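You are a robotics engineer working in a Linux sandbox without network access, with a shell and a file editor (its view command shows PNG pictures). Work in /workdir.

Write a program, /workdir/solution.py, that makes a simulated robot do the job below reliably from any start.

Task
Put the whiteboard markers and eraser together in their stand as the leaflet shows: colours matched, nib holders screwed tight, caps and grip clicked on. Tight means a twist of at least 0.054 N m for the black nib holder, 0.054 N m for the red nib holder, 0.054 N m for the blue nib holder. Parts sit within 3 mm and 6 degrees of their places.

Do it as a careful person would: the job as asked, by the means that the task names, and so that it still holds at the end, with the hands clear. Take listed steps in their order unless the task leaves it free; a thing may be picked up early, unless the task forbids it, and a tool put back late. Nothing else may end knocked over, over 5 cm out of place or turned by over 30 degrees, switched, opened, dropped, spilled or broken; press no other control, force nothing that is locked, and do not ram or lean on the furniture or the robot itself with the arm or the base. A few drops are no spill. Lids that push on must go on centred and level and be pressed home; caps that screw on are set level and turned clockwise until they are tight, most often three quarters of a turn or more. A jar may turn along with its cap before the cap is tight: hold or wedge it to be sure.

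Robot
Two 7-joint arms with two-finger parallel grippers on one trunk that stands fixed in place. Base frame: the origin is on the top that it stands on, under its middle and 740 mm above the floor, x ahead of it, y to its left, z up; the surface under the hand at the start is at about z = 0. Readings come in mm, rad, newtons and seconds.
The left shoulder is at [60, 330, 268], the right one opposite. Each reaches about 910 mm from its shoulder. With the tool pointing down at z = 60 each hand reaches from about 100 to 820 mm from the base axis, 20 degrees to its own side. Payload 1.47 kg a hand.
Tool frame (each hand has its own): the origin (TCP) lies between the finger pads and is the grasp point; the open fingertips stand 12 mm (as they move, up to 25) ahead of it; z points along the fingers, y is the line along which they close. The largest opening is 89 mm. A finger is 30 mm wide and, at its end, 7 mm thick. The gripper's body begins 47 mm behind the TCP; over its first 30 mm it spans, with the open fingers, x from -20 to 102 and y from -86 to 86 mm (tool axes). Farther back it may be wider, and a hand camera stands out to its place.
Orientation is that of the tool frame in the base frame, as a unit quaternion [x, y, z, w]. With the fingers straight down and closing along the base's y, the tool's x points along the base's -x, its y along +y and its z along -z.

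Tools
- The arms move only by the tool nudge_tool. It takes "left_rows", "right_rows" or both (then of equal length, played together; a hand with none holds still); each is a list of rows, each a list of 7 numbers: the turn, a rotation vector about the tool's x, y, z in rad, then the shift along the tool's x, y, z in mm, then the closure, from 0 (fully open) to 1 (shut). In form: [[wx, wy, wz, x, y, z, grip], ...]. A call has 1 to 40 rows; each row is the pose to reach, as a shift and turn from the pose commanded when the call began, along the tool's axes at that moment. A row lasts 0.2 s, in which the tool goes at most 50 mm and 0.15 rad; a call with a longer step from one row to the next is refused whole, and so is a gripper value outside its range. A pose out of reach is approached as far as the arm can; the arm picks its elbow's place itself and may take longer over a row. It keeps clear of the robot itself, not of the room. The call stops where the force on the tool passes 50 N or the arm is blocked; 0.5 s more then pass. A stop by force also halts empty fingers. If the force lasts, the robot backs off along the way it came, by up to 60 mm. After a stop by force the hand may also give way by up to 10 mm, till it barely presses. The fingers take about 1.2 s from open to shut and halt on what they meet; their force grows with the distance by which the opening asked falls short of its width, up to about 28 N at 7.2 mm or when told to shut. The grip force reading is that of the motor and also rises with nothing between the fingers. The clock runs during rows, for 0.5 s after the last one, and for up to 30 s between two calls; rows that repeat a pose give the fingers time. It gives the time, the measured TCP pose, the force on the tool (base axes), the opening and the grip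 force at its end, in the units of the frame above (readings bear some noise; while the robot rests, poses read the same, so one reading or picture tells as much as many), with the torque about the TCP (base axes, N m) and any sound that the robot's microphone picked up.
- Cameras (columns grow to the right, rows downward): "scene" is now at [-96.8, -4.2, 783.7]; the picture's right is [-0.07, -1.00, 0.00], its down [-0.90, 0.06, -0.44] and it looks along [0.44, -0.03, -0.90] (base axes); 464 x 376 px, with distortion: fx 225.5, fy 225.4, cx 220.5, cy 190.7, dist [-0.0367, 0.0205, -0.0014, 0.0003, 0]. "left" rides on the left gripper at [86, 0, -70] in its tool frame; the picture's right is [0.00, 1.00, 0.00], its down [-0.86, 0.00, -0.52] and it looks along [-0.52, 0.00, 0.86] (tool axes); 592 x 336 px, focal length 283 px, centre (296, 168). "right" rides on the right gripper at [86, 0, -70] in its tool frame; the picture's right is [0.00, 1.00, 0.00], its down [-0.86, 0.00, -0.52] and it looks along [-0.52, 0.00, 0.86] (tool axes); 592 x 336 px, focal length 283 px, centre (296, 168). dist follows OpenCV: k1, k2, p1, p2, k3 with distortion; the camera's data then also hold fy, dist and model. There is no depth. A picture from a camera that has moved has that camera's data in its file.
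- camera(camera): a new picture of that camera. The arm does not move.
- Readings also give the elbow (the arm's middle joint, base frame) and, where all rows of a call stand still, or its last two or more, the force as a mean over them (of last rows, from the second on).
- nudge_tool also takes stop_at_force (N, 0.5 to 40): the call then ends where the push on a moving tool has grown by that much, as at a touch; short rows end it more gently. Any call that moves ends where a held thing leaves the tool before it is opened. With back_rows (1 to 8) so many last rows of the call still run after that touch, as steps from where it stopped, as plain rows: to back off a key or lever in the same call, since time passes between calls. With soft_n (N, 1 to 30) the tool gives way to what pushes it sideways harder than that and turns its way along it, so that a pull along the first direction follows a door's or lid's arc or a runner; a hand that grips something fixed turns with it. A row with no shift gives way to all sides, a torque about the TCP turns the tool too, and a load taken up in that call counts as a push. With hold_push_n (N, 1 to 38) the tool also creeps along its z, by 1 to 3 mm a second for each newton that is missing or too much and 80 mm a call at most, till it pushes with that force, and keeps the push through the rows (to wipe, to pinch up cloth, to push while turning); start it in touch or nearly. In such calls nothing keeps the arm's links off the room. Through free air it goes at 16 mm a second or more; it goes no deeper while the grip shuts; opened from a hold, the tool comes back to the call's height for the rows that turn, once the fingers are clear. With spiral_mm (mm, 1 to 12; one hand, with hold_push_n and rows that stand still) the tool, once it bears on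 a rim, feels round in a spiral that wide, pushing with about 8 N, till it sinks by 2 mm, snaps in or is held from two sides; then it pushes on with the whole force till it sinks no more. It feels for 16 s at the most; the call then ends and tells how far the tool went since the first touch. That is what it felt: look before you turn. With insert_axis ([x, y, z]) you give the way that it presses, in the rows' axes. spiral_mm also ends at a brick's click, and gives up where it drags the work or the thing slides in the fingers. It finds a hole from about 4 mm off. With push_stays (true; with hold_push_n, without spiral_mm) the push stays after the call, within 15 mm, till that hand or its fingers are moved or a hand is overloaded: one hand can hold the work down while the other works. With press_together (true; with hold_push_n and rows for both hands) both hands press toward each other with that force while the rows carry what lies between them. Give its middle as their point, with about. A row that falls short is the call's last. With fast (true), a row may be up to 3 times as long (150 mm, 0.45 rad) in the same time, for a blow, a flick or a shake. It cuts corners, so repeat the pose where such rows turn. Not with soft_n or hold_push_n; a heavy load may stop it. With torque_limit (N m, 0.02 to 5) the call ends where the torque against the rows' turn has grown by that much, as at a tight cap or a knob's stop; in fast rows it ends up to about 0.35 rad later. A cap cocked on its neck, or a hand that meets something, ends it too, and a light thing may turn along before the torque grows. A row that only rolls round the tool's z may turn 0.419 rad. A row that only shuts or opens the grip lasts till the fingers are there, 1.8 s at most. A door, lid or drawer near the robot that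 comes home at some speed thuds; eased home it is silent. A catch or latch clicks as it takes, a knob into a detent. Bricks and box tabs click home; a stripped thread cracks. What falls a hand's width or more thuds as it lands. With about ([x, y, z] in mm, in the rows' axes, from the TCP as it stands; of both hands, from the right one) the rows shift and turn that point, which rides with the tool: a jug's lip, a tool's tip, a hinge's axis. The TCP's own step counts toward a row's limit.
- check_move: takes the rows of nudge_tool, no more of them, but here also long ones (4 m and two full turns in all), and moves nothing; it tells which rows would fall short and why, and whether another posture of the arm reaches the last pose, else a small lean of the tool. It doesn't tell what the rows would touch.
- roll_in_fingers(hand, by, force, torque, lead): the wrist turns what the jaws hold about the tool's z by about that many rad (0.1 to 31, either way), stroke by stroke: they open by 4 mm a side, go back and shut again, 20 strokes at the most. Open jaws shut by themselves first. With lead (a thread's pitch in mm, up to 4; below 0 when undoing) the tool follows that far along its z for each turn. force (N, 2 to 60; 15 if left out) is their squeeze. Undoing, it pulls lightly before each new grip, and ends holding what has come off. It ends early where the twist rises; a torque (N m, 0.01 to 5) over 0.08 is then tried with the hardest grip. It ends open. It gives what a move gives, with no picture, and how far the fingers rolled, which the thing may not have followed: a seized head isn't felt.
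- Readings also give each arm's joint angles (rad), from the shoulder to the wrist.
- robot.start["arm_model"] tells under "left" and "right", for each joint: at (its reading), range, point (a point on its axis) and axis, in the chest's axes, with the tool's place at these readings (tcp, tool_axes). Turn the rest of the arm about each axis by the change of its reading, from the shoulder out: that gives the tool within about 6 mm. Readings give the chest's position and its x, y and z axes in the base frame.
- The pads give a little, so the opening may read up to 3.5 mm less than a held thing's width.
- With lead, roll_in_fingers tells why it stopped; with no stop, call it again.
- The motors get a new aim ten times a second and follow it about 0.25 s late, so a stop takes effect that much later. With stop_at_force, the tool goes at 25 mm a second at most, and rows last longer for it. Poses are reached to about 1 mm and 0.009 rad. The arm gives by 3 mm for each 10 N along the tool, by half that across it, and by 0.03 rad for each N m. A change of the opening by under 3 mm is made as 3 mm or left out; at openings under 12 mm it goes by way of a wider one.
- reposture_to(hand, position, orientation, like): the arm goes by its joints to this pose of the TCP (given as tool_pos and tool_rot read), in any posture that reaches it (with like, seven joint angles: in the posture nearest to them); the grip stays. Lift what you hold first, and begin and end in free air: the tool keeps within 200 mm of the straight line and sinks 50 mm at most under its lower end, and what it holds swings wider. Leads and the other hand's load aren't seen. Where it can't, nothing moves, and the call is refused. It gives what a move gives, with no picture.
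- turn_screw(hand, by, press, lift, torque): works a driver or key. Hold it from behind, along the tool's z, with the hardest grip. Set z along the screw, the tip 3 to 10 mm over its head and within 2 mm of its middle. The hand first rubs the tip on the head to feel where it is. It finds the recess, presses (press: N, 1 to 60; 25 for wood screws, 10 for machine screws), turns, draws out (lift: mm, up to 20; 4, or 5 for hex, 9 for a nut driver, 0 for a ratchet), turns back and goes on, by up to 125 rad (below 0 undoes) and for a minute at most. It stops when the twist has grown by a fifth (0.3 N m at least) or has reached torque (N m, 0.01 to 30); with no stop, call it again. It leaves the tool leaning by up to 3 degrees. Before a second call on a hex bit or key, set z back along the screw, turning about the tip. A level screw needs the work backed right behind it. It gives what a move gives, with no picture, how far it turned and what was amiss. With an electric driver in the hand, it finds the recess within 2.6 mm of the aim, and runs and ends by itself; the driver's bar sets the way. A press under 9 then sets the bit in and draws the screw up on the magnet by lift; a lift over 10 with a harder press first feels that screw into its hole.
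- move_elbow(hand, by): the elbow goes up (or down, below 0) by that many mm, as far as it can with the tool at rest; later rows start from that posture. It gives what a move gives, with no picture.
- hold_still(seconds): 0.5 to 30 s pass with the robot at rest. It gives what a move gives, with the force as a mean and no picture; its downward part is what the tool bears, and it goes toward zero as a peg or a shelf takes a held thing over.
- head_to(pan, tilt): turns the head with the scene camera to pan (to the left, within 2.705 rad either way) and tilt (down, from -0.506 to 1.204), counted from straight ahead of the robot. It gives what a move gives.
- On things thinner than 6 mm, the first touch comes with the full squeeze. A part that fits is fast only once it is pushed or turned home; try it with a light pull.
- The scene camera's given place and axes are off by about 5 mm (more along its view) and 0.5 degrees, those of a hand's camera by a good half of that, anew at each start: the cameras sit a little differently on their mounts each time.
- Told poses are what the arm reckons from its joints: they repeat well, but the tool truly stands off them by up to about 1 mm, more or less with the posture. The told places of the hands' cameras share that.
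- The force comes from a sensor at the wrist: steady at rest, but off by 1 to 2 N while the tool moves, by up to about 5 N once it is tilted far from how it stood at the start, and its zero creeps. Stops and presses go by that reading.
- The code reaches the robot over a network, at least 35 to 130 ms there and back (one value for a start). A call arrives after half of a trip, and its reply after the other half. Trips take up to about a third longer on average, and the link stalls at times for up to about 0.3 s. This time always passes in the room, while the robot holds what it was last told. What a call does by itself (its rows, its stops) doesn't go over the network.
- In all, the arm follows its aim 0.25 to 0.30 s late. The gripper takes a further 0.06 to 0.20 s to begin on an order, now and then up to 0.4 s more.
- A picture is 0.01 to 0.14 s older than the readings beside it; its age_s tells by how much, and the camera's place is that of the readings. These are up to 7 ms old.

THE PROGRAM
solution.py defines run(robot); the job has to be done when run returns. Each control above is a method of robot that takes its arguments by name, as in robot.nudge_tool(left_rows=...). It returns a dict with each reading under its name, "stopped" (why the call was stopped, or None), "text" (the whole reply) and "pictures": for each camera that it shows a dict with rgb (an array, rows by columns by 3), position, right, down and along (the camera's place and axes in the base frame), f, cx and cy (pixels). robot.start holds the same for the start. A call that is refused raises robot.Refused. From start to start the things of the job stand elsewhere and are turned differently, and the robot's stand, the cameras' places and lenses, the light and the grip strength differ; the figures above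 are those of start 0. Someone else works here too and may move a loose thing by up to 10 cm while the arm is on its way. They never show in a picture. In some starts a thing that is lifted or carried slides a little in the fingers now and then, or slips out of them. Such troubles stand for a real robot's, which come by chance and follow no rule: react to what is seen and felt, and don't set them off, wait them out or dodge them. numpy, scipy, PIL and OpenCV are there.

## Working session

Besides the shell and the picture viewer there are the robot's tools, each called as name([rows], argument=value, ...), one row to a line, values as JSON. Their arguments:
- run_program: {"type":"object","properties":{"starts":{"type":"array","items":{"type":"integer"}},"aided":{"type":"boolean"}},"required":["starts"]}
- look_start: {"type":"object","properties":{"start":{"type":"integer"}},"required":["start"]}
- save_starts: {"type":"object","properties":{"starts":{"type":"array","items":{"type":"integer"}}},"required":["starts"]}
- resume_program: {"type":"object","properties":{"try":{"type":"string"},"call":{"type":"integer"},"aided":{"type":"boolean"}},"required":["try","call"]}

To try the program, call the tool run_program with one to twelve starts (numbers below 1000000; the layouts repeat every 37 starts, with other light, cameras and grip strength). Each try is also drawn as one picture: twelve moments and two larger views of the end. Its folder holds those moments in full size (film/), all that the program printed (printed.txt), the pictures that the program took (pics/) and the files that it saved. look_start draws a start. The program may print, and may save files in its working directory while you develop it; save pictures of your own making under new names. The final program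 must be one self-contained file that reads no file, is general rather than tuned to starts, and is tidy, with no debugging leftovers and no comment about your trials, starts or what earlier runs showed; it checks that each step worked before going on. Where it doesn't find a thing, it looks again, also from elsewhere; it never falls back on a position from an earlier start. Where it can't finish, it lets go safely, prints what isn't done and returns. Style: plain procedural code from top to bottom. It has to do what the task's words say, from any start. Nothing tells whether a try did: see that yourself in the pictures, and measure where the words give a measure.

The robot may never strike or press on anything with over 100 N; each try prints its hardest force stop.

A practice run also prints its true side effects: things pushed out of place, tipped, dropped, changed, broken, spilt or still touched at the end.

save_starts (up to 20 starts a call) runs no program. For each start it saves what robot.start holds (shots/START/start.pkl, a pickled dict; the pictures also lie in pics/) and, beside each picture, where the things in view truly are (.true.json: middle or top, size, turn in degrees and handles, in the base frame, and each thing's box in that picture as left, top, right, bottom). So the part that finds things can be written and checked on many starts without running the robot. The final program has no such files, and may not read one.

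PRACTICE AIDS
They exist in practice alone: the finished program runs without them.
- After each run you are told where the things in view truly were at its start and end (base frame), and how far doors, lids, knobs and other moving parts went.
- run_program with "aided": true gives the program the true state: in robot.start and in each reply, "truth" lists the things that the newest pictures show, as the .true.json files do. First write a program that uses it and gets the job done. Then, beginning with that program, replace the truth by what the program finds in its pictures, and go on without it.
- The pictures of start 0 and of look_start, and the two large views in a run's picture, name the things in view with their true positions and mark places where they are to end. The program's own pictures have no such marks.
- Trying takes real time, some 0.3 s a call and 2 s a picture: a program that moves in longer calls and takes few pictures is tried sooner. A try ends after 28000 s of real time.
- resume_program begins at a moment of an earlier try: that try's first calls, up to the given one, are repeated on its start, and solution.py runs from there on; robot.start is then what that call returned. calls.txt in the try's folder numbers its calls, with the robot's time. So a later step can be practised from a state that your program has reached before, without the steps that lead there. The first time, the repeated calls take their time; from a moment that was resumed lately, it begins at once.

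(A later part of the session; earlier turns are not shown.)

```bash
cd /workdir; cat src/10_geometry.py src/05_debug.py
```

```text
"""Puts the whiteboard markers and the eraser together in their stand.

Lengths are in mm, angles in rad, forces in N. A pose is a 4 x 4 matrix in the base frame. The pose
of a part has its origin in the middle of the end that goes down, and its z toward the other end.
"""
import itertools

import cv2
import numpy as np
from scipy.spatial.transform import Rotation

# ---------------------------------------------------------------------------------------- the set

COLOURS = ("black", "red", "blue")
# Round parts, as stacked pieces of (height, radius) rings.
PROFILE = {
    "barrel": [[(0, 10.5), (79, 10.5)], [(79, 8.5), (86, 8.5)]],
    "cartridge": [[(0, 6.0), (88, 6.0)]],
    "nib holder": [[(0, 10.5), (18, 10.5)], [(18, 7.0), (29, 7.0), (37, 3.0)], [(37, 2.6), (44, 1.2)]],
    "cap": [[(0, 10.5), (34.5, 10.5), (36, 9.0)]],
}
BLOCK = {"stand": (300, 76, 36), "rack": (160, 96, 30), "pad": (100, 44, 14), "grip": (100, 44, 20)}
SOCKETS = {"black": (-120, 8), "red": (-62, 8), "blue": (-4, 8)}
LABEL_ROW, LABEL_SIZE, SOCKET_RADIUS = -24, (30, 14), 11.1
TRAY, TRAY_SIZE = (88, 0), (102, 46)
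SEAT = {"barrel": 8, "cartridge": 12, "nib holder": 88, "cap": 105, "pad": 31, "grip": 45}
RACK_ROWS = {"barrel": -28, "cartridge": 28}
RACK_COLUMNS, RACK_FLOOR = (-55, 0, 55), 5
NIB_DROOP = np.radians(15)
LEAFLET_WIDTH, LEAFLET_FOOT, LEAFLET_TOP = 420, 193, (153, 265)
WOOD = np.array([1.30, 1.0, 0.64])

# -------------------------------------------------------------------------------------- the robot

HANDS = ("left", "right")
OTHER = {"left": "right", "right": "left"}
SIDE = {"left": 1, "right": -1}
SHOULDER = {"left": np.array([60.0, 330, 268]), "right": np.array([60.0, -330, 268])}
JOINT_SIGNS = {"left": np.array([-1.0, 1, -1, 1, -1, 1, -1]), "right": np.ones(7)}
LOWEST = np.array([-3.054, -2.024, -3.054, -0.052, -3.054, -1.658, -3.054])
HIGHEST = np.array([3.054, 2.059, 3.054, 3.159, 3.054, 3.106, 3.054])
OFFSETS = np.array([[0, 0, 0], [0, 0, 0], [0, 0, 293], [52.5, 0, 0], [-77.5, 0, 342.5], [0, 0, 0],
                    [-76, 0, 97], [0, 0, 149.8]])
FLANGE = np.diag([-1.0, -1, 1])
# Balls that cover the right arm: link, x, y, z, radius. The left arm is its mirror image.
ARM_BALLS = np.array([
    [0, 0, 0, -225, 52], [0, 0, 0, -180, 49], [0, 0, 0, -135, 49], [0, 0, -8, -90, 48],
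    [0, 0, -18, -45, 45], [0, 0, -10, 0, 48], [1, 0, 70, 0, 50], [1, 0, 80, 60, 42],
    [1, 0, 70, 125, 50], [1, 0, 10, 130, 50], [1, 0, 0, 180, 46], [2, 0, 0, -70, 46],
    [2, 22, 14, -38, 45], [2, 52, 20, 0, 47], [3, 0, -60, 0, 48], [3, -38, -72, 36, 42],
    [3, -77, -66, 76, 46], [3, -77, -5, 85, 47], [3, -77, 0, 150, 43], [4, 0, 0, -150, 42],
    [4, 0, -22, -110, 40], [4, 0, -50, -72, 32], [4, 0, -58, -36, 32], [4, 0, -48, 0, 40],
    [5, 0, 0, 0, 41], [5, -40, 0, 0, 41], [5, -76, 0, 0, 44], [5, -76, 0, 45, 44],
    [5, -76, 0, 82, 46]], float)
# Balls that cover the gripper's body and camera, in the tool frame: x, y, z, radius.
PALM_BALLS = np.array([[0, -22, -72, 31], [0, 22, -72, 31], [0, -15, -112, 38], [0, 15, -112, 38],
                       [-38, 0, -92, 23], [-38, 0, -110, 23], [58, 0, -98, 14], [93, 0, -82, 20]], float)
FULLY_OPEN = 88.7
UP = np.array([0.0, 0, 1])

# ------------------------------------------------------------------------- what the program knows

now = {}      # the latest readings
opening = {}  # hand -> the opening that was last asked of it
held = {}     # hand -> (name of the part, its pose in the tool frame)
things = {}   # name -> pose
room = {}     # table (outline) and wall (solid)
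done = []     # the parts that are in their places
slots = {}    # part -> its place in the rack
racked = []   # the parts that still stand in the rack
mounting = {}  # camera -> correction of its told pose
balance = {}  # camera -> colour gains
chance = np.random.default_rng(0)


def kind_of(name):
    return name.split(" ", 1)[1] if name.startswith(COLOURS) else name


def colour_of(name):
    return {"pad": "grey", "grip": "green"}.get(name, name.split(" ")[0])


def length_of(name):
    kind = kind_of(name)
    return PROFILE[kind][-1][-1][0] if kind in PROFILE else BLOCK[kind][2]


def thickness_of(name):
    kind = kind_of(name)
    return 2 * PROFILE[kind][0][0][1] if kind in PROFILE else BLOCK[kind][1]


# --------------------------------------------------------------------------------------- geometry

def rotation_z(angle):
    c, s, o = np.cos(angle), np.sin(angle), np.zeros(np.shape(angle))
    return np.stack([c, -s, o, s, c, o, o, o, o + 1], -1).reshape(np.shape(angle) + (3, 3))


def rotation_y(angle):
    c, s, o = np.cos(angle), np.sin(angle), np.zeros(np.shape(angle))
    return np.stack([c, o, s, o, o + 1, o, -s, o, c], -1).reshape(np.shape(angle) + (3, 3))


def frame(position=(0, 0, 0), rotation=np.eye(3)):
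    pose = np.eye(4)
    pose[:3, :3], pose[:3, 3] = rotation, position
    return pose


def shift(x=0.0, y=0.0, z=0.0):
    return frame((x, y, z))


def spin(angle):
    return frame(rotation=rotation_z(angle))


def tip_over(angle):
    return frame(rotation=rotation_y(angle))


def inverse(pose):
    return frame(-pose[:3, :3].T @ pose[:3, 3], pose[:3, :3].T)


def carry(pose, points):
    return np.asarray(points, float) @ pose[:3, :3].T + pose[:3, 3]


def turn_between(a, b):
    """The rotation vector from pose a to pose b, in a's axes."""
    return Rotation.from_matrix(a[:3, :3].T @ b[:3, :3]).as_rotvec()


def distance(a, b):
    return np.linalg.norm(a[:3, 3] - b[:3, 3])


def heading_of(vector):
    return np.arctan2(vector[1], vector[0])


def pointing_down(point, heading, lean=0.0):
    """A tool pose whose camera faces the heading; the fingers lean that way by lean."""
    return frame(point, rotation_z(heading) @ rotation_y(-lean) @ np.diag([-1.0, 1, -1]))


def is_upright(pose):
    return pose[2, 2] > 0.9


def middle_of(name, pose=None):
    return carry(things[name] if pose is None else pose, (0, 0, length_of(name) / 2))


def lying(name, point, heading):
    """The pose of a part at rest on the table, its middle over the point."""
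    kind = kind_of(name)
    if kind in BLOCK:
        return shift(point[0], point[1]) @ spin(heading)
    droop, height = (NIB_DROOP, 9.1) if kind == "nib holder" else (0.0, thickness_of(name) / 2)
    return (shift(point[0], point[1], height) @ spin(heading) @ tip_over(np.pi / 2 + droop)
            @ shift(z=-length_of(name) / 2))


def seat_of(name):
    """The pose in which a part has to end."""
    kind = kind_of(name)
    return things["stand"] @ shift(*(SOCKETS[colour_of(name)] if kind in PROFILE else TRAY), SEAT[kind])


# ------------------------------------------------------------------------------------- kinematics

def forward(hand, joints):
    """Origins and axes of the seven links and the tool, for one posture or many."""
    q = np.asarray(joints, float) * JOINT_SIGNS[hand]
    axes = np.broadcast_to(np.eye(3), q.shape[:-1] + (3, 3))
    origin, origins, frames = SHOULDER[hand], [], []
    for i in range(7):
        origin = origin + axes @ OFFSETS[i]
        axes = axes @ (rotation_y if i % 2 else rotation_z)(q[..., i])
        origins.append(origin)
        frames.append(axes)
    origins.append(origin + axes @ OFFSETS[7])
    frames.append(axes @ FLANGE)
    return np.stack(origins, -2), np.stack(frames, -3)


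def tool_at(hand, joints):
    origins, frames = forward(hand, joints)
    return frame(origins[7], frames[7])


def wrap(angle, lowest=-np.pi):
    return (angle - lowest) % (2 * np.pi) + lowest


def postures(hand, pose, reserve=0.12):
    """The postures that reach a pose, in closed form for each angle of the last joint."""
    q7 = np.radians(np.arange(-174, 175, 2.0))
    wrist_axes = pose[:3, :3] @ FLANGE @ rotation_z(-q7)
    wrist = carry(pose, -OFFSETS[7]) - wrist_axes @ OFFSETS[6] - SHOULDER[hand]
    upper_arm, forearm = OFFSETS[2] + OFFSETS[3], OFFSETS[4]
    a, b = np.linalg.norm(upper_arm), np.linalg.norm(forearm)
    bend = ((wrist ** 2).sum(1) - a * a - b * b) / (2 * a * b)
    q4 = np.arccos(np.clip(bend, -1, 1)) + np.arcsin(upper_arm[0] / a) - np.arcsin(forearm[0] / b)
    from_elbow = rotation_y(-q4) @ upper_arm + forearm
    from_wrist = np.einsum("nji,nj->ni", wrist_axes, wrist)
    swing = from_elbow[:, 2] / np.hypot(from_wrist[:, 0], from_wrist[:, 2])
    possible = (bend > -1) & (bend < 0.96) & (abs(swing) < 1)
    found = []
    for wrist_flip in (1, -1):
        q6 = np.arctan2(-from_wrist[:, 0], from_wrist[:, 2]) + wrist_flip * np.arccos(np.clip(swing, -1, 1))
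        q6 = wrap(q6, -2.4)
        rolled = np.einsum("nij,nj->ni", rotation_y(q6), from_wrist)
        q5 = wrap(heading_of(from_elbow.T) - heading_of(rolled.T))
        axes = wrist_axes @ rotation_y(-q6) @ rotation_z(-q5) @ rotation_y(-q4)
        for flip in (1, -1):
            q1 = np.arctan2(flip * axes[:, 1, 2], flip * axes[:, 0, 2])
            q2 = flip * np.arccos(np.clip(axes[:, 2, 2], -1, 1))
            q3 = np.arctan2(flip * axes[:, 2, 1], -flip * axes[:, 2, 0])
            found.append(np.stack([q1, q2, q3, q4, q5, q6, q7], -1)[possible])
    found = np.vstack(found) * JOINT_SIGNS[hand]
    return found[((found > LOWEST + reserve) & (found < HIGHEST - reserve)).all(1)]


def strain(hand, many):
    """How awkward postures are: near the joints' ends, twisted, stretched, or with a low elbow."""
    used = (2 * many - LOWEST - HIGHEST) / (HIGHEST - LOWEST)
    elbow_height = forward(hand, many)[0][:, 3, 2]
    return ((used ** 6).sum(1) + 0.15 * (used[:, [0, 2, 4]] ** 2).sum(1) + ((565 - elbow_height) / 220) ** 2
            + np.clip(0.5 - many[:, 5], 0, 1) + 2 * np.clip(1.15 - many[:, 3], 0, 1))


import pickle, time, sys  # dbg
import numpy as np  # dbg
np.set_printoptions(precision=2, suppress=True, linewidth=200)  # dbg
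LOG = open("log.txt", "w")  # dbg
def note(*words): print("%6.1f" % now.get("time", 0), *words, file=LOG, flush=True)  # dbg
SHOTS = [0]  # dbg
def keep_picture(camera, picture): SHOTS[0] += 1; note("picture", SHOTS[0], camera); pickle.dump(dict(now={k: v for k, v in now.items() if k not in ("text", "arm_model")}, camera=camera, picture=dict(picture, rgb=cv2.imencode(".png", picture["rgb"])[1]), things=dict(things), held=dict(held), room=dict(room), done=list(done), slots=dict(slots), racked=list(racked), mounting=dict(mounting), truth=TRUTH[0]), open("v%03d.pkl" % SHOTS[0], "wb"))  # dbg
TRUTH = [None]  # dbg
```

```bash
cd /workdir; cat src/20_clearance.py src/30_motion.py
```

```text
# -------------------------------------------------------------------------------------- clearance
# A solid is a box with rounded edges, packed as one row: middle, axes, half sizes, radius.

def solid(pose, half, radius=0.0):
    return np.concatenate([pose[:3, 3], pose[:3, :3].ravel(), half, [radius]])


def rod(start, end, radius):
    start, end = np.array(start, float), np.array(end, float)
    along = end - start
    axes = rotation_z(heading_of(along)) @ rotation_y(np.arctan2(np.hypot(*along[:2]), along[2]))
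    return solid(frame((start + end) / 2, axes), (0, 0, np.linalg.norm(along) / 2), radius)


def gaps(points, solids):
    """Signed distances, points by solids."""
    axes = solids[:, 3:12].reshape(-1, 3, 3)
    local = points @ np.hstack(axes) - np.einsum("mi,mij->mj", solids[:, :3], axes).ravel()
    over = abs(local).reshape(len(points), -1, 3) - solids[:, 12:15]
    deepest = np.maximum(np.maximum(over[..., 0], over[..., 1]), over[..., 2])
    outside = np.maximum(over, 0)
    return np.sqrt(np.einsum("nmi,nmi->nm", outside, outside)) + np.minimum(deepest, 0) - solids[:, 15]


POLE = np.array([(-3.0, 0, 120), (-175, 0, 780)])
MAST = np.array([rod(*POLE, 20), solid(shift(-2, 0, 22), (16, 16, 0), 27),
                 rod((-2, 0, 40), (-2, 0, 85), 36), solid(shift(-12, 0, 110), (78, 16, 6), 8),
                 solid(shift(-145, 0, 790), (30, 30, 10), 50)])
FEET = np.array([part for x, y, _ in SHOULDER.values()
                 for part in (solid(shift(x, y, -30), (12, 12, 0), 56), rod((x, y, 25), (x - 85, y, 25), 24))])
TABLE_TOP = solid(shift(z=-500), (5000, 5000, 500))


def solids_of(name):
    kind, pose = kind_of(name), things[name]
    if kind == "leaflet":
        depth, height = LEAFLET_TOP
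        board = pose @ shift(depth / 2, 0, height / 2) @ tip_over(np.arctan2(depth, height))
        return [solid(board, (3, LEAFLET_WIDTH / 2, np.hypot(depth, height) / 2), 8),
                solid(pose @ shift(0.75 * LEAFLET_FOOT, 0, 60), (LEAFLET_FOOT / 4, LEAFLET_WIDTH / 2, 60), 8)]
    if kind in BLOCK:
        half = np.array(BLOCK[kind]) / 2
        return [solid(pose @ shift(z=half[2]), half, 4 if kind == "rack" else 1.5)]
    radius = thickness_of(name) / 2
    return [solid(pose @ shift(z=length_of(name) / 2), (0, 0, length_of(name) / 2 - radius / 2), radius + 1.5)]


def obstacles(skip=()):
    rows = [row for name in things if name not in skip for row in solids_of(name)]
    return np.array(rows + [TABLE_TOP] + room.get("walls", []))


def fingertips(width):
    """How far the fingertips stand ahead of the TCP."""
    return np.interp(width, (0, 21, 45, 62, FULLY_OPEN), (24.7, 25.3, 23.6, 20.9, 12.5))


def hand_balls(width, load=None):
    """Balls over the gripper and its load, in the tool frame: x, y, z, radius, room to keep."""
    tips, half = fingertips(width), width / 2
    finger = [(x, half + 3.5, tips - 3.5, 3.5, 0) for x in (-11.5, -4, 4, 11.5)]
    finger += [(x, half + 4, tips - 11, 4, 0) for x in (-11, 0, 11)]
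    finger += [(x, half + 6, tips - back, 6.5, 1) for x in (-9, 9) for back in (22, 33, 44)]
    root = np.array([0, half + 13, tips - 54, 13, 3])
    knuckle = np.array([0, 43 + 0.37 * width, -37 - 0.35 * width, 13, 3])
    finger = np.array(finger + [root, (root + knuckle) / 2, knuckle])
    balls = [np.c_[PALM_BALLS, np.full(len(PALM_BALLS), 5)], finger, finger * (1, -1, 1, 1, 1)]
    if load:
        name, grasp = load
        if kind_of(name) in BLOCK:
            radius, spots = 10, [(x, y, 10) for x in (-41, -14, 14, 41) for y in (-13, 13)]
        else:
            radius = thickness_of(name) / 2
            spots = [(0, 0, z) for z in np.linspace(radius, length_of(name) - radius, 6)]
        balls.append(np.c_[carry(grasp, spots), np.tile((radius, 0), (len(spots), 1))])
    return np.vstack(balls)


def hand_room(pose, balls, solids):
    """The least gap between the gripper alone and the solids, the mast and the arms' feet."""
    points = carry(pose, balls[:, :3])
    gap = gaps(points, np.vstack([solids, MAST, FEET])) - (balls[:, 3] + balls[:, 4])[:, None]
    return gap.min()


def arm_balls(hand, many, balls):
    """The centres (postures by balls by 3), radii and links of the balls over an arm and its hand."""
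    origins, frames = forward(hand, many)
    links = np.r_[ARM_BALLS[:, 0], np.full(len(balls), 7)].astype(int)
    local = np.vstack([ARM_BALLS[:, 1:4] * (1, -SIDE[hand], 1), balls[:, :3]])
    centres = origins[:, links] + np.einsum("nbij,bj->nbi", frames[:, links], local)
    return centres, np.r_[ARM_BALLS[:, 4], balls[:, 3]], links


def arm_solids(hand, joints=None, column_only=False):
    balls = np.vstack([PALM_BALLS, [(0, y, z, 36) for y in (-42, 42) for z in (-50, -8)]])
    posture = joints_of(hand) if joints is None else joints
    centres, radii, links = arm_balls(hand, posture[None], balls)
    return np.array([solid(frame(centre), (0, 0, 0), radius)
                     for centre, radius, link in zip(centres[0], radii, links) if link == 0 or not column_only])


def least_gap(centres, radii, solids):
    """For each posture, the least gap between its balls and the solids."""
    middle = centres.mean(0)
    reach = np.linalg.norm(centres - middle, axis=2).max(0) + radii + 40
    close = gaps(middle, solids) < reach[:, None]
    if not close.any():
        return np.full(len(centres), 40.0)
    chosen = close.any(1)
    gap = gaps(centres[:, chosen].reshape(-1, 3), solids[close.any(0)]).min(1)
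    return np.minimum((gap.reshape(len(centres), -1) - radii[chosen]).min(1), 40)


def clearance(hand, many, balls, solids, other_arm):
    """For each posture, the room that is left beyond the margins, to the room and to the robot."""
    centres, radii, links = arm_balls(hand, many, balls)
    margins = np.r_[np.where(ARM_BALLS[:, 0] > 1, LINK_MARGIN, 0), balls[:, 4]]
    moving = links > 0
    to_room = least_gap(centres[:, moving], (radii + margins)[moving], solids)
    to_mast = least_gap(centres[:, moving], radii[moving], np.vstack([MAST, FEET])) - MAST_MARGIN
    to_other = least_gap(centres[:, moving], radii[moving], other_arm)
    coarse = (links < 7) | (radii > 12)
    first, second = np.nonzero((links[:, None] - links[None] >= 3) & (coarse | (np.arange(len(links)) % 3 == 0))[:, None])
    apart = np.linalg.norm(centres[:, first] - centres[:, second], axis=2) - radii[first] - radii[second]
    near_wrist = (links[first] == 7) & (links[second] == 4)
    to_self = (apart + 18 * near_wrist).min(1)
    return np.minimum(np.minimum(to_room, to_mast), np.minimum(to_other, to_self) - BODY_MARGIN)


LINK_MARGIN, MAST_MARGIN, BODY_MARGIN = 15, 8, 26


# ----------------------------------------------------------------------------------------- motion

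def ask(robot, control, **arguments):
    """Call a control and keep its readings; None if it is refused."""
    try:
        reply = getattr(robot, control)(**arguments)
    except robot.Refused as why:
        note("refused", control, why)  # dbg
        return None
    now.update({key: value for key, value in reply.items() if key != "pictures"})
    return reply


def joints_of(hand):
    return np.array(now[hand + "_joint angles"], float)


def tool_of(hand):
    return frame(now[hand + "_tool_pos"], Rotation.from_quat(now[hand + "_tool_rot"]).as_matrix())


def width_of(hand):
    return now[hand + "_grip_width"]


def force_on(hand):
    return np.array(now[hand + "_wrist_force"], float)


def balls_of(hand):
    return hand_balls(width_of(hand), held.get(hand))


def row(hand, turn=(0, 0, 0), move=(0, 0, 0)):
    return [float(value) for value in (*turn, *move, np.clip(1 - opening[hand] / FULLY_OPEN, 0, 1))]


def nudge(robot, hand, rows, **options):
    return ask(robot, "nudge_tool", **{hand + "_rows": rows}, **options)


def set_fingers(robot, hand, width):
    opening[hand] = width
    nudge(robot, hand, [row(hand)])


def glide(robot, hand, pose, step=25.0, **options):
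    """One straight move of the tool; tells whether it ran to its end."""
    here = tool_of(hand)
    turn, move = turn_between(here, pose), carry(inverse(here), pose[:3, 3])
    count = int(np.clip(np.ceil(max(np.linalg.norm(move) / step, np.linalg.norm(turn) / 0.12)), 1, 40))
    reply = nudge(robot, hand, [row(hand, turn * k / count, move * k / count) for k in range(1, count + 1)], **options)
    return bool(reply) and not reply["stopped"]


def is_at(hand, pose, within=1.0):
    here = tool_of(hand)
    return distance(here, pose) < within and np.linalg.norm(turn_between(here, pose)) < within / 60


def settle(robot, hand, pose, within=0.4, **options):
    """Go straight to a pose and take out what the move left over."""
    for _ in range(3):
        if is_at(hand, pose, within):
            return True
        if not glide(robot, hand, pose, **options):
            return False
    return is_at(hand, pose, 2 * within + 1)


def find_way(hand, goal, solids, other_arm):
    """Postures that lead from the present one to the goal along free straight lines, or None."""
    start, balls = joints_of(hand), balls_of(hand)
    ends = np.minimum(clearance(hand, np.array([start, goal]), balls, solids, other_arm), 0) - 1
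    weights = np.array([1, 1, 0.8, 0.8, 0.5, 0.5, 0.25])

    def free(a, b):
        count = int(np.linalg.norm((b - a) * weights) / 0.035) + 2
        for stride in (5, 1):
            way = a + np.linspace(0, 1, count)[::-stride, None] * (b - a)
            from_ends = np.linalg.norm((way[:, None] - [start, goal]) * weights, axis=2)
            wanted = np.minimum((ends + 60 * from_ends).min(1), 15)
            if (clearance(hand, way, balls, solids, other_arm) < wanted).any():
                return False
        return True

    if free(start, goal):
        return [goal]
    trees = [[[start]], [[goal]]]
    for attempt in range(500):
        grown, met = trees[attempt % 2], trees[1 - attempt % 2]
        base = grown[chance.integers(len(grown))][-1]
        above = postures(hand, shift(*chance.normal((0, 0, 130), 50)) @ tool_at(hand, base))
        if len(above) and attempt % 6 < 4:
            sample = above[np.argmin(np.linalg.norm(above - base - chance.normal(0, 0.2, 7), axis=1))]
        else:
            sample = base + chance.random() * (met[0][0] - base) * 0.6 + chance.normal(0, 0.2, 7) / weights
            sample = np.clip(sample, LOWEST + 0.1, HIGHEST - 0.1)
        branch = min(grown, key=lambda way: np.linalg.norm((way[-1] - sample) * weights))
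        if not free(branch[-1], sample):
            continue
        grown.append(branch + [sample])
        for twig in sorted(met, key=lambda way: np.linalg.norm((way[-1] - sample) * weights))[:2]:
            if free(sample, twig[-1]):
                way = (grown[-1] + twig[::-1])[::1 - 2 * (attempt % 2)]
                short, i = [], 0
                while i < len(way) - 1:
                    i = next(j for j in range(len(way) - 1, i, -1) if j == i + 1 or free(way[i], way[j]))
                    short.append(way[i])
                return short
    return None


def follow(robot, hand, goal):
    """Bring the arm into a posture, in steps short enough for it to keep to the planned way."""
    limits = np.array([0.8, 0.7, 0.9, 0.9, 1.1, 1.1, 2.0])
    for _ in range(4):
        if abs(joints_of(hand) - goal).max() < 0.02:
            return True
        way = find_way(hand, goal, obstacles(), arm_solids(OTHER[hand]))
        if way is None:
            note("no way", hand, joints_of(hand), goal)  # dbg
            return False
        steps = []
        for a, b in zip([joints_of(hand)] + way, way):
            steps += list(np.linspace(a, b, int((abs(b - a) / limits).max()) + 2)[1:])
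        for posture in steps:
            pose = tool_at(hand, posture)
            reply = ask(robot, "reposture_to", hand=hand, position=pose[:3, 3].tolist(),
                        orientation=Rotation.from_matrix(pose[:3, :3]).as_quat().tolist(), like=posture.tolist())
            if reply is None or reply["stopped"] or abs(joints_of(hand) - posture).max() > 0.3:
                note("off the way", hand, reply and reply["stopped"], posture, joints_of(hand))  # dbg
                break
        else:
            return True
        if is_at(hand, tool_at(hand, goal), 3):
            return True
    return False


def rest_postures(hand):
    """Postures that keep an idle arm high and turned away from the work, the best first."""
    return [np.array([swing, lean, 0, 1.55, 0, 1.45 - lean, joints_of(hand)[6]])
            for swing in (-1.6, -2.1, -1.2, -2.6, -2.9, -0.8, -0.4, 0.0) for lean in (0.1, -0.25)]


def stand_aside(robot, hand, needed=()):
    """Rest an arm where it leaves room for the postures that the other arm needs."""
    other, choices = OTHER[hand], rest_postures(hand)
    column = arm_solids(other, column_only=True)
    free = clearance(hand, np.array(choices), balls_of(hand), obstacles(), column) > 20
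    choices = [posture for posture, fits in zip(choices, free) if fits]
    choices.sort(key=lambda posture: abs(posture - joints_of(hand)).max() > 0.3)
    if len(needed):
        centres, radii, _ = arm_balls(other, np.array(needed), balls_of(other))
        choices.sort(key=lambda posture: -min(least_gap(centres, radii, arm_solids(hand, posture)).min(), 30))
    return any(abs(posture - joints_of(hand)).max() < 0.3 or follow(robot, hand, posture) for posture in choices[:3])


def travel(robot, hand, chain):
    """Go to the first posture of a chain, with the other arm clear of all of it."""
    stand_aside(robot, OTHER[hand], chain)
    return follow(robot, hand, chain[0])


def reach(hand, poses, balls, solids, start=None):
    """The easiest chain of like postures through the poses, as (cost, chain), or None."""
    options = [postures(hand, pose) for pose in poses]
    if not all(len(many) for many in options):
        return None
    chains = [options[-1]]
    for many, pose, later in zip(options[-2::-1], poses[-2::-1], poses[:0:-1]):
        apart = np.linalg.norm(chains[0][:, None] - many[None], axis=2)
        allowed = 0.25 + distance(pose, later) / 130 + 1.5 * np.linalg.norm(turn_between(pose, later))
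        alike = apart.min(1) < allowed
        chains = [many[apart.argmin(1)[alike]]] + [chain[alike] for chain in chains]
    if not len(chains[0]):
        return None
    start = joints_of(hand) if start is None else start
    costs = (strain(hand, chains[0]) + strain(hand, chains[-1])) / 2 + 0.06 * np.linalg.norm(chains[0] - start, axis=1)
    order = np.argsort(costs)
    order = order[costs[order] < 3.5]
    order = order[np.unique((np.linspace(0, 1, 20) ** 2 * (len(order) - 1)).astype(int))] if len(order) else order
    column = arm_solids(OTHER[hand], column_only=True)
    for many in chains[::-1]:
        if len(order):
            spare = clearance(hand, many[order], balls, solids, column)
            costs[order] += 0.02 * np.clip(15 - spare, 0, None)
            order = order[spare > 0]
    if not len(order):
        return None
    best = order[np.argmin(costs[order])]
    return costs[best], [many[best] for many in chains]
```

```bash
cd /workdir; cat src/40_vision.py; cat dev/env.py dev/truthlib.py dev/layouts.py
```

```text
# ----------------------------------------------------------------------------------------- vision
# A shape is a list of (colour, pieces); a piece is a set of points whose convex hull is solid.

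def ramp(values, zero, one):
    return np.clip((values - zero) / (one - zero), 0, 1)


def colour_maps(camera, rgb):
    """The picture balanced on the table's wood, and how much each pixel is of each colour."""
    smooth = cv2.GaussianBlur(rgb.astype(np.float32), (0, 0), 0.7) + 1
    red, green, blue = smooth.transpose(2, 0, 1)
    wooden = (red > 1.13 * green) & (red < 1.6 * green) & (blue > 0.48 * green) & (blue < 0.78 * green) & (green > 35)
    if wooden.mean() > 0.08 or camera not in balance:
        balance[camera] = WOOD / np.median(smooth[wooden], 0) if wooden.any() else np.full(3, 1 / 85)
    gains = balance[camera].astype(np.float32)
    level = smooth.mean(2) * gains[1]
    red, green, blue = np.log(smooth * gains + 0.1).transpose(2, 0, 1)
    warmth = red - blue
    maps = {"red": ramp(red - green, 0.48, 0.68), "blue": ramp(warmth, -0.35, -0.6),
            "green": ramp(np.minimum(green - red, green - blue), 0.2, 0.4)}
    plain = ramp(warmth, 0.42, 0.28) * (1 - maps["blue"]) * (1 - maps["green"])
    maps.update(plain=plain, black=plain * ramp(level, 0.95, 0.7), light=plain * ramp(level, 0.95, 1.25),
                grey=plain * ramp(level, 1.8, 1.5) * ramp(level, 0.15, 0.3), dark=ramp(level, 0.7, 0.45),
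                wood=ramp(warmth, 0.33, 0.47) * (1 - maps["red"]) * ramp(level, 0.35, 0.5))
    return cv2.GaussianBlur(rgb * gains, (0, 0), 0.5), maps


def project(view, points):
    local = carry(view["to_camera"], points)
    return local[..., :2] / np.maximum(local[..., 2:], 1) * view["focal"] + view["centre"]


def on_level(view, pixels, height):
    """Where the rays through pixels meet a level."""
    rays = (np.asarray(pixels, float) - view["centre"]) / view["focal"]
    rays = np.concatenate([rays, np.ones(rays.shape[:-1] + (1,))], -1) @ view["pose"][:3, :3].T
    eye = view["pose"][:3, 3]
    return eye + rays * ((height - eye[2]) / np.minimum(rays[..., 2], -0.02))[..., None]


def sample(image, pixels):
    pixels = np.clip(pixels, -50, 5000).astype(np.float32)
    return cv2.remap(image, pixels[..., 0], pixels[..., 1], cv2.INTER_LINEAR)


def covered(view, pieces, grow=0):
    """The pixels that convex pieces cover."""
    mask = np.zeros(view["rgb"].shape[:2], np.uint8)
    for piece in pieces:
        piece = piece[carry(view["to_camera"], piece)[:, 2] > 8]
        if len(piece) > 2:
            corners = np.clip(project(view, piece), -4000, 4000) * 8
            cv2.fillConvexPoly(mask, cv2.convexHull(corners.round().astype(np.int32)), 1, shift=3)
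    if grow:
        mask = cv2.dilate(mask, cv2.getStructuringElement(cv2.MORPH_ELLIPSE, (2 * grow + 1,) * 2))
    return mask.astype(np.float32)


def box(x, y, z):
    return np.array(list(itertools.product(x, y, z)), float)


def rings(profile, x=0.0, y=0.0):
    angles = np.linspace(0, 2 * np.pi, 24, endpoint=False)
    return np.array([(x + r * np.cos(a), y + r * np.sin(a), z) for z, r in profile for a in angles])


BALL = rings([(-1, 0), (-0.7, 0.74), (0, 1.03), (0.7, 0.74), (1, 0)])[::2]


def finger_pads(width):
    tips = fingertips(width)
    rim = [(end * x, tips - back) for end in (1, -1) for x, back in ((15.4, 42), (15.4, 3.2), (14.5, 1), (12.3, 0))]
    return [np.array([(x, side * y, z) for x, z in rim for y in (width / 2, width / 2 + 6.2)]) for side in (1, -1)]


def robot_pieces(camera):
    pieces = [carry(frame(row[:3], row[3:12].reshape(3, 3)),
                    (box(*zip(-row[12:15], row[12:15]))[:, None] + BALL * (row[15] + 3)).reshape(-1, 3))
              for row in np.vstack([MAST[1:4], FEET])]
    pieces += [spot + BALL * 28 for spot in np.linspace(*POLE, 25)]
    for hand in HANDS:
        width = width_of(hand)
        balls = hand_balls(width)
        if hand == camera:
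            balls = balls[balls[:, 4] > 0][len(PALM_BALLS):]
            pieces += [carry(tool_of(hand), pad) for pad in finger_pads(width)]
            pieces += [carry(tool_of(hand), box((-16, 16), (side * width / 2, side * (width / 2 + 14)),
                                                fingertips(width) - np.array([70, 11]))) for side in (1, -1)]
        centres, radii, _ = arm_balls(hand, joints_of(hand)[None], balls)
        pieces += [centre + BALL * (radius + (2 if hand == camera else 6)) for centre, radius in zip(centres[0], radii)]
    return pieces


def prepare(camera, picture):
    rgb, focal = picture["rgb"], np.array([picture["f"], picture.get("fy", picture["f"])])
    centre = np.array([picture["cx"], picture["cy"]]) - 0.5
    within = np.ones(rgb.shape[:2], np.float32)
    if "dist" in picture:
        lens = np.array([[focal[0], 0, centre[0]], [0, focal[1], centre[1]], [0, 0, 1]])
        rgb, within = (cv2.undistort(image, lens, np.array(picture["dist"], float)) for image in (rgb, within))
    axes = Rotation.from_matrix(np.column_stack([picture[key] for key in ("right", "down", "along")])).as_matrix()
    pose = frame(picture["position"], axes) @ mounting.get(camera, np.eye(4))
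    view = {"camera": camera, "pose": pose, "to_camera": inverse(pose), "focal": focal, "centre": centre}
    view["rgb"], view["maps"] = colour_maps(camera, rgb)
    view["seen"] = (within > 0.99) * (1 - covered(view, robot_pieces(camera), 2))
    return view


def take_picture(robot, camera):
    picture = robot.camera(camera=camera)["pictures"][camera]
    keep_picture(camera, picture)  # dbg
    return prepare(camera, picture)


def shape_of(name, hidden_below=0.0):
    kind, colour = kind_of(name), colour_of(name)
    if kind == "leaflet":
        return [("plain", [np.array([(x, y, z) for x, z in ((0, 2), LEAFLET_TOP) for y in (-210, 210)], float)])]
    if kind == "stand":
        (length, width, top), (a, b) = BLOCK[kind], np.array(LABEL_SIZE) / 2
        labels = [(hue, [box((x - a, x + a), (LABEL_ROW - b, LABEL_ROW + b), [top])]) for hue, (x, _) in SOCKETS.items()]
        return [("light", [box((-length / 2, length / 2), (-width / 2, width / 2), [top])])] + labels
    if kind == "rack":
        shape, top = [], BLOCK[kind][2]
        for part, (x, y) in slots.items():
            if part in racked:
                shape += [(hue, [piece + (x, y, RACK_FLOOR) for piece in pieces])
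                          for hue, pieces in shape_of(part, top - RACK_FLOOR)]
            else:
                shape.append(("dark", [rings([(top, thickness_of(part) / 2 + 0.6)], x, y)]))
        return shape
    if kind in BLOCK:
        length, width, height = BLOCK[kind]
        return [(colour, [box((-length / 2, length / 2), (-width / 2, width / 2), (hidden_below, height))])]
    pieces = [rings([(max(z, hidden_below), r) for z, r in piece]) for piece in PROFILE[kind] if piece[-1][0] > hidden_below]
    if kind == "cartridge":
        return [(colour, [rings([(hidden_below, 6), (83, 6)])]), ("plain", [rings([(83, 6), (86, 6), (88, 4.5)])])]
    return [(colour, pieces)]


def body_of(name, pose=None):
    """Convex pieces, in the base frame, of all that a thing hides."""
    kind, pose = kind_of(name), things[name] if pose is None else pose
    if kind in BLOCK:
        length, width, height = BLOCK[kind]
        pieces = [box((-length / 2, length / 2), (-width / 2, width / 2), (0, height))]
    elif kind == "leaflet":
        pieces = [np.vstack([shape_of(name)[0][1][0], box([LEAFLET_FOOT], (-210, 210), [0])])]
    else:
        pieces = [rings(piece) for piece in PROFILE[kind]]
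    return [carry(pose, piece) for piece in pieces]


def outline(view, pieces, pose, spacing=2.0):
    """Points along the silhouette of a union of pieces, and their outward directions in the picture."""
    hulls = []
    for piece in pieces:
        pixels = np.clip(project(view, carry(pose, piece)), -3000, 3000)
        order = cv2.convexHull(pixels.astype(np.float32), returnPoints=False)[:, 0]
        edges = np.roll(pixels[order], -1, 0) - pixels[order]
        lengths = np.linalg.norm(edges, axis=1) + 1e-9
        hulls.append((piece[order], pixels[order], lengths, edges[:, ::-1] * (1, -1) / lengths[:, None]))
    points, normals = [], []
    for i, (corners, _, lengths, outward) in enumerate(hulls):
        ends = np.cumsum(lengths)
        count = int(np.clip(ends[-1] / spacing, 12, 240))
        along = (np.arange(count) + 0.5) * ends[-1] / count
        edge = np.searchsorted(ends, along)
        share = (1 - (ends[edge] - along) / lengths[edge])[:, None]
        spots = corners[edge] * (1 - share) + np.roll(corners, -1, 0)[edge] * share
        pixels, keep = project(view, carry(pose, spots)) + outward[edge], np.ones(count, bool)
        for _, rim, _, faces in hulls[:i] + hulls[i + 1:]:
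            keep &= (pixels @ faces.T - (rim * faces).sum(1)).max(1) > 0
        points.append(spots[keep])
        normals.append(outward[edge][keep])
    return np.vstack(points), np.vstack(normals)


def edges_of(view, seen, shape, pose, span):
    """For outline points that are in sight: where they are, their normals, and how far off their edge lies."""
    steps = np.arange(-span - 3, span + 3.1, 0.5)
    middle, found = np.arange(6, len(steps) - 6), []
    for colour, pieces in shape:
        points, normals = outline(view, pieces, pose)
        points = carry(pose, points)
        lines = project(view, points)[:, None] + normals[:, None] * steps[:, None]
        sight, member, rgb = sample(seen, lines), sample(view["maps"][colour], lines), sample(view["rgb"], lines)
        change = np.linalg.norm(rgb[:, 2:] - rgb[:, :-2], axis=2)
        leaving = sum(member[:, middle - k] - member[:, middle + k] for k in (3, 4, 5)) / 3
        merit = ramp(leaving, 0.25, 0.7) * change[:, middle - 1] * (sight[:, middle - 3] * sight[:, middle + 3] > 0.9)
        best = np.argmax(merit / (1 + (steps[middle] / (span + 1)) ** 2), 1)
        around = middle[best][:, None] + np.arange(-2, 3)
        weights = np.take_along_axis(change, around - 1, 1) ** 3 + 1e-12
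        offsets = np.where(merit.max(1) > 0.015, (steps[around] * weights).sum(1) / weights.sum(1), np.nan)
        in_sight = (sight[:, len(steps) // 2] > 0.9) & (carry(view["to_camera"], points)[:, 2] > 20)
        found.append(np.c_[points, normals, offsets, in_sight])
    found = np.vstack(found)
    return found[found[:, 6] > 0, :6], found[:, 6].mean()


def fit(view, shape, pose, pivot, leeway, seen=None, spans=(8, 5, 3, 2, 2)):
    """Move a pose about a pivot, by about the leeway (3 shifts, 3 turns), till the shape lies on the picture.

    Gives the pose, the share of the outline in sight that found its edge, and the share that is in sight.
    """
    seen, leeway = view["seen"] if seen is None else seen, np.array(leeway, float) + 1e-6
    change, moved, support, sight = np.zeros(6), pose, 0.0, 0.0
    for span in spans:
        edges, sight = edges_of(view, seen, shape, moved, span)
        hits = edges[np.isfinite(edges[:, 5])]
        if len(hits) < 6:
            return moved, 0.0, sight
        points, normals, offsets = hits[:, :3], hits[:, 3:5], hits[:, 5]
        motions = list(pivot[:3, :3].T) + [np.cross(axis, points - pivot[:3, 3]) for axis in pivot[:3, :3].T]
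        pixels = project(view, points)
        slopes = np.column_stack([((project(view, points + 1e-3 * motion) - pixels) * normals).sum(1) * 1e3
                                  for motion in motions])
        step = np.zeros(6)
        for scale in (0.8, 0.4, 0.25):
            weights = 0.3 / (1 + ((offsets - slopes @ step) / max(scale * span, 0.6)) ** 2) ** 2
            step = np.linalg.solve((slopes.T * weights) @ slopes + np.diag(leeway ** -2),
                                   (slopes.T * weights) @ offsets - change / leeway ** 2)
        change += step
        moved = pivot @ frame(change[:3], Rotation.from_rotvec(change[3:]).as_matrix()) @ inverse(pivot) @ pose
        support = (abs(offsets - slopes @ step) < 1.3).sum() / len(edges)
    return moved, support, sight


def fit_on_table(view, shape, pose, middle, seen=None, spans=(8, 5, 3, 2, 2)):
    return fit(view, shape, pose, frame(middle), (10, 10, 0, 0, 0, 0.3), seen, spans)


def calibrate(view):
    """Correct a hand camera's place by where it sees its own open fingers."""
    hand = view["camera"]
    tool, shape = tool_of(hand), [("black", finger_pads(width_of(hand)))]
    tips = covered(view, [carry(tool, np.maximum(pad, (-99, -99, 1))) for pad in shape[0][1]], 14)
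    tips *= 1 - covered(view, [carry(tool, box((14, 16), (side * 49, side * 60), (-30, -5))) for side in (1, -1)], 10)
    seeming, support, _ = fit(view, shape, tool, view["pose"], (3, 3, 3, 0.004, 0.004, 0.005), tips, (12, 8, 4, 2, 2))
    note("calibrate", hand, "%.2f" % support, (inverse(tool) @ seeming)[:3, 3])  # dbg
    if support > 0.5:
        mounting[hand] = mounting.get(hand, np.eye(4)) @ view["to_camera"] @ tool @ inverse(seeming) @ view["pose"]
    return support > 0.5


def over_table(points, inset=0.0):
    pose, half = room["table"]
    return (abs(carry(inverse(pose), points)[..., :2]) < half - inset).all(-1)


def search(views, template, step, headings, inset=0.0, around=None):
    """The place and heading on the table where a template's points (colour, x, y, z, weight) match best."""
    pad = int(max(np.hypot(x, y) for _, x, y, _, _ in template) / step) + 2
    pose, half = room["table"] if around is None else (frame(around), (160, 160))
    corners = carry(pose, box((-half[0], half[0]), (-half[1], half[1]), [0]))
    xs, ys = (np.arange(corners[:, i].min() - pad * step, corners[:, i].max() + pad * step, step) for i in (0, 1))
    grid = np.stack(np.meshgrid(xs, ys, [0.0], indexing="ij"), -1)[:, :, 0]
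    evidence = {}
    for height in {z for _, _, _, z, _ in template}:
        pixels = [project(view, grid + height * UP) for view in views]
        sights = [sample(view["seen"], spots) / np.linalg.norm(grid - view["pose"][:3, 3], axis=2) ** 2 * 1e6
                  for view, spots in zip(views, pixels)]
        for colour in {hue for hue, _, _, z, _ in template if z == height}:
            total = sum((2 * sample(view["maps"][colour], spots) - 1) * sight for view, spots, sight in zip(views, pixels, sights))
            evidence[colour, height] = (total / (sum(sights) + 0.05)).astype(np.float32)
    inner = grid[pad:-pad, pad:-pad]
    allowed, best = over_table(inner, inset), (-np.inf, None)
    for heading in headings:
        score = np.zeros(inner.shape[:2], np.float32)
        for colour, x, y, z, weight in template:
            i, j = np.round(rotation_z(heading)[:2, :2] @ (x, y) / step).astype(int) + pad
            score += weight * evidence[colour, z][i:i + score.shape[0], j:j + score.shape[1]]
        score[~allowed] = -np.inf
        if score.max() > best[0]:
            best = score.max(), frame(inner.reshape(-1, 3)[score.argmax()]) @ spin(heading)
    return best[0] / sum(abs(point[4]) for point in template), best[1]


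def find_table(views):
    xs = np.arange(-1300, 1301, 8.0)
    grid = np.stack(np.meshgrid(xs + 300, xs, [0.0], indexing="ij"), -1)[:, :, 0]
    wood, hidden = np.zeros(grid.shape[:2], bool), np.hypot(grid[..., 0], grid[..., 1]) < 1000
    for view in views:
        pixels = project(view, grid)
        sight = sample(view["seen"], pixels) > 0.5
        wood |= sight & (sample(view["maps"]["wood"] * (1 - view["maps"]["dark"]), pixels) > 0.7)
        hidden &= ~sight
    wood = cv2.morphologyEx(wood.astype(np.uint8), cv2.MORPH_OPEN, np.ones((5, 5), np.uint8))
    _, labels = cv2.connectedComponents(cv2.dilate(wood | hidden, np.ones((5, 5), np.uint8)))
    top = (wood > 0) & (labels == np.bincount(labels[wood > 0]).argmax())
    centre, size, angle = cv2.minAreaRect(grid[top][:, :2].astype(np.float32))
    room["table"] = shift(*centre) @ spin(np.radians(angle)), np.array(size) / 2


def find_leaflet(views):
    """Find the leaflet; the wall is behind it, and furniture may stand at the table's ends."""
    slope, edge = LEAFLET_TOP[0] / LEAFLET_TOP[1], LEAFLET_WIDTH / 2
    across = np.linspace(20 - edge, edge - 20, 9)
    template = [("light", z * slope, y, z, 1) for z in (14, 90, 170, 250) for y in across]
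    template += [("wood", -16, y, 0, 1.5) for y in across]
    template += [("wood", z * slope, y, z, 2.5) for z in (14, 50, 90) for y in (-edge - 16, edge + 16)]
    score, pose = search(views, template, 10, np.radians(np.arange(0, 360, 4)), 120)
    note("leaflet", "%.2f" % score)  # dbg
    if score < 0.3:
        return
    for view in views:
        better, support, sight = fit_on_table(view, shape_of("leaflet"), pose, pose[:3, 3], spans=(5, 3, 2))
        if support * sight > 0.25 and distance(better, pose) < 30:
            pose = better
    things["leaflet"] = pose
    table, half = room["table"]
    sides = [(table @ spin(k * np.pi / 2), half[k % 2]) for k in range(4)]
    back = int(np.argmax([side[:3, 0] @ pose[:3, 0] for side, _ in sides]))
    room["walls"] = [solid(sides[back][0] @ shift(sides[back][1] + 1020), (1000, 3000, 3000))]
    room["walls"] += [solid(side @ shift(out + 1150), (1000, 3000, 300)) for side, out in sides[1 - back % 2::2]]


import glob,sys
sys.path.insert(0,'/workdir/dev')
_src=''.join(open(f).read() for f in ['/workdir/src/10_geometry.py','/workdir/src/05_debug.py']+sorted(glob.glob('/workdir/src/[2-9]*.py'))+['/workdir/dev/truthlib.py'])
exec(compile(_src.replace('open("log.txt", "w")','sys.stdout'),'all','exec'))
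open('/tmp/all.py','w').write(_src)
from layouts import layout
def reset():
    for d in(now,opening,held,things,room,slots,mounting,balance): d.clear()
    done.clear();racked.clear()
def start(s):
    reset();st=pickle.load(open(f'/workdir/shots/{s}/start.pkl','rb'));now.update(st);return st
def show(view,items=(),scale=2,mask=True,crop=None,flip=None):
    im=np.clip(255*(view['rgb'][:,:,::-1]/2.4)**.75,0,255).astype(np.uint8)
    if mask: im[view['seen']<.5]//=2
    im=cv2.resize(im,None,fx=scale,fy=scale,interpolation=cv2.INTER_CUBIC)
    for shape,pose,col in items:
        for c,pieces in shape:
            p,n=outline(view,pieces,pose,1.5);p=carry(pose,p);p=p[carry(view['to_camera'],p)[:,2]>10]
            for u in ((project(view,p)+.5)*scale-.5).round().astype(int):
                if 0<=u[0]<im.shape[1] and 0<=u[1]<im.shape[0]: im[u[1],u[0]]=col
    if crop is not None:
        u=((project(view,np.array(crop[0],float))+.5)*scale).astype(int);r=crop[1]
        im=cv2.copyMakeBorder(im,2*r,2*r,2*r,2*r,0);u=np.clip(u+2*r,r,np.array(im.shape[1::-1])-r);im=im[u[1]-r:u[1]+r,u[0]-r:u[0]+r]
    return np.ascontiguousarray(im[::-1,::-1]) if view['camera']!='scene' else im
def sheet(ims,cols,out='/workdir/view/a.png',labels=None):
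    h=max(i.shape[0] for i in ims);w=max(i.shape[1] for i in ims);S=np.zeros((h*((len(ims)+cols-1)//cols),w*cols,3),np.uint8)
    for k,i in enumerate(ims):
        S[k//cols*h:k//cols*h+i.shape[0],k%cols*w:k%cols*w+i.shape[1]]=i
        if labels: cv2.putText(S,str(labels[k]),(k%cols*w+3,k//cols*h+13),0,.45,(0,255,255),1)
    cv2.imwrite(out,S)
def loadv(f,state=True):
    d=pickle.load(open(f,'rb'));now.update(d['now']);d['picture']['rgb']=cv2.imdecode(d['picture']['rgb'],1)
    if state:
        for k in('things','held','room','slots','mounting'): globals()[k].clear();globals()[k].update(d[k])
        done[:]=d['done'];racked[:]=d['racked']
    return prepare(d['camera'],d['picture']),d
def yaw(p): return heading_of(p[:3,0])
def truth_name(n):
    n=n.replace('marker ','').replace('ink ','').replace('felt ','').replace('eraser ','').replace('refill ','')
    return n
def truth_pose(t):
    n=truth_name(t['name']);c=t['centre'];y=np.radians(t['yaw']);k=kind_of(n)
    if k=='leaflet': return n,shift(c[0],c[1])@spin(y+np.pi/2)@shift(-96.5)
    if k in BLOCK or t['tilt']<30: return n,shift(c[0],c[1],t['foot_top_z'][0])@spin(y)
    return n,lying(n,c,y+(np.pi if k=='cap' else 0))
def load_truth(ts):
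    return dict(truth_pose(t) for t in ts)
import json,pickle,numpy as np
def layout(s):
    d={}
    for c in ['left','right','scene']:
        for x in json.load(open(f'/workdir/shots/{s}/pics/000_{c}.true.json'))['things']: d[x['name']]=x
    return d
if __name__=='__main__':
    import cv2
    S=np.full((5*330,8*390,3),255,np.uint8)
    for s in range(37):
        d=layout(s); st=pickle.load(open(f'/workdir/shots/{s}/start.pkl','rb'))
        im=np.full((330,390,3),245,np.uint8)
        k=0.3
        P=lambda x,y:(int(195-y*k),int(250-x*k))
        for y in (330,-330): cv2.circle(im,P(60,y),int(65*k),(120,120,120),-1)
        cv2.circle(im,P(0,0),int(50*k),(120,90,90),-1)
        for n,x in d.items():
            col=(0,0,255) if n.startswith('red') else (255,0,0) if n.startswith('blue') else (0,150,0) if 'grip' in n else (0,0,0)
            a=np.radians(x['yaw']); c=np.array(x['centre'][:2]); sx,sy=x['size'][:2]
            if x['tilt']>45 and 'leaflet' not in n: sx=x['size'][2]
            pts=[c+np.array([np.cos(a),np.sin(a)])*sx/2*i+np.array([-np.sin(a),np.cos(a)])*sy/2*j for i,j in((1,1),(1,-1),(-1,-1),(-1,1))]
            cv2.polylines(im,[np.array([P(*p) for p in pts])],True,col,1)
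        for h in('left','right'):
            p=st[h+'_tool_pos']; cv2.drawMarker(im,P(p[0],p[1]),(0,160,255))
        cv2.putText(im,str(s),(5,20),0,0.7,(0,0,0),2)
        cv2.rectangle(im,(0,0),(389,329),(0,0,0))
        S[(s//8)*330:(s//8+1)*330,(s%8)*390:(s%8+1)*390]=im
        print(s,len(d),st['left_tool_pos'],st['right_tool_pos'],st['pictures']['scene']['position'],st['pictures']['scene']['f'],st['pictures']['left']['f'],st['pictures']['right']['f'],st['head pan, tilt'], d.get('leaflet',{}).get('centre'),d.get('leaflet',{}).get('size'),d.get('leaflet',{}).get('yaw'))
    cv2.imwrite('/workdir/view/a.png',S[:,:1560]);cv2.imwrite('/workdir/view/b.png',S[:1320,1560:])
```

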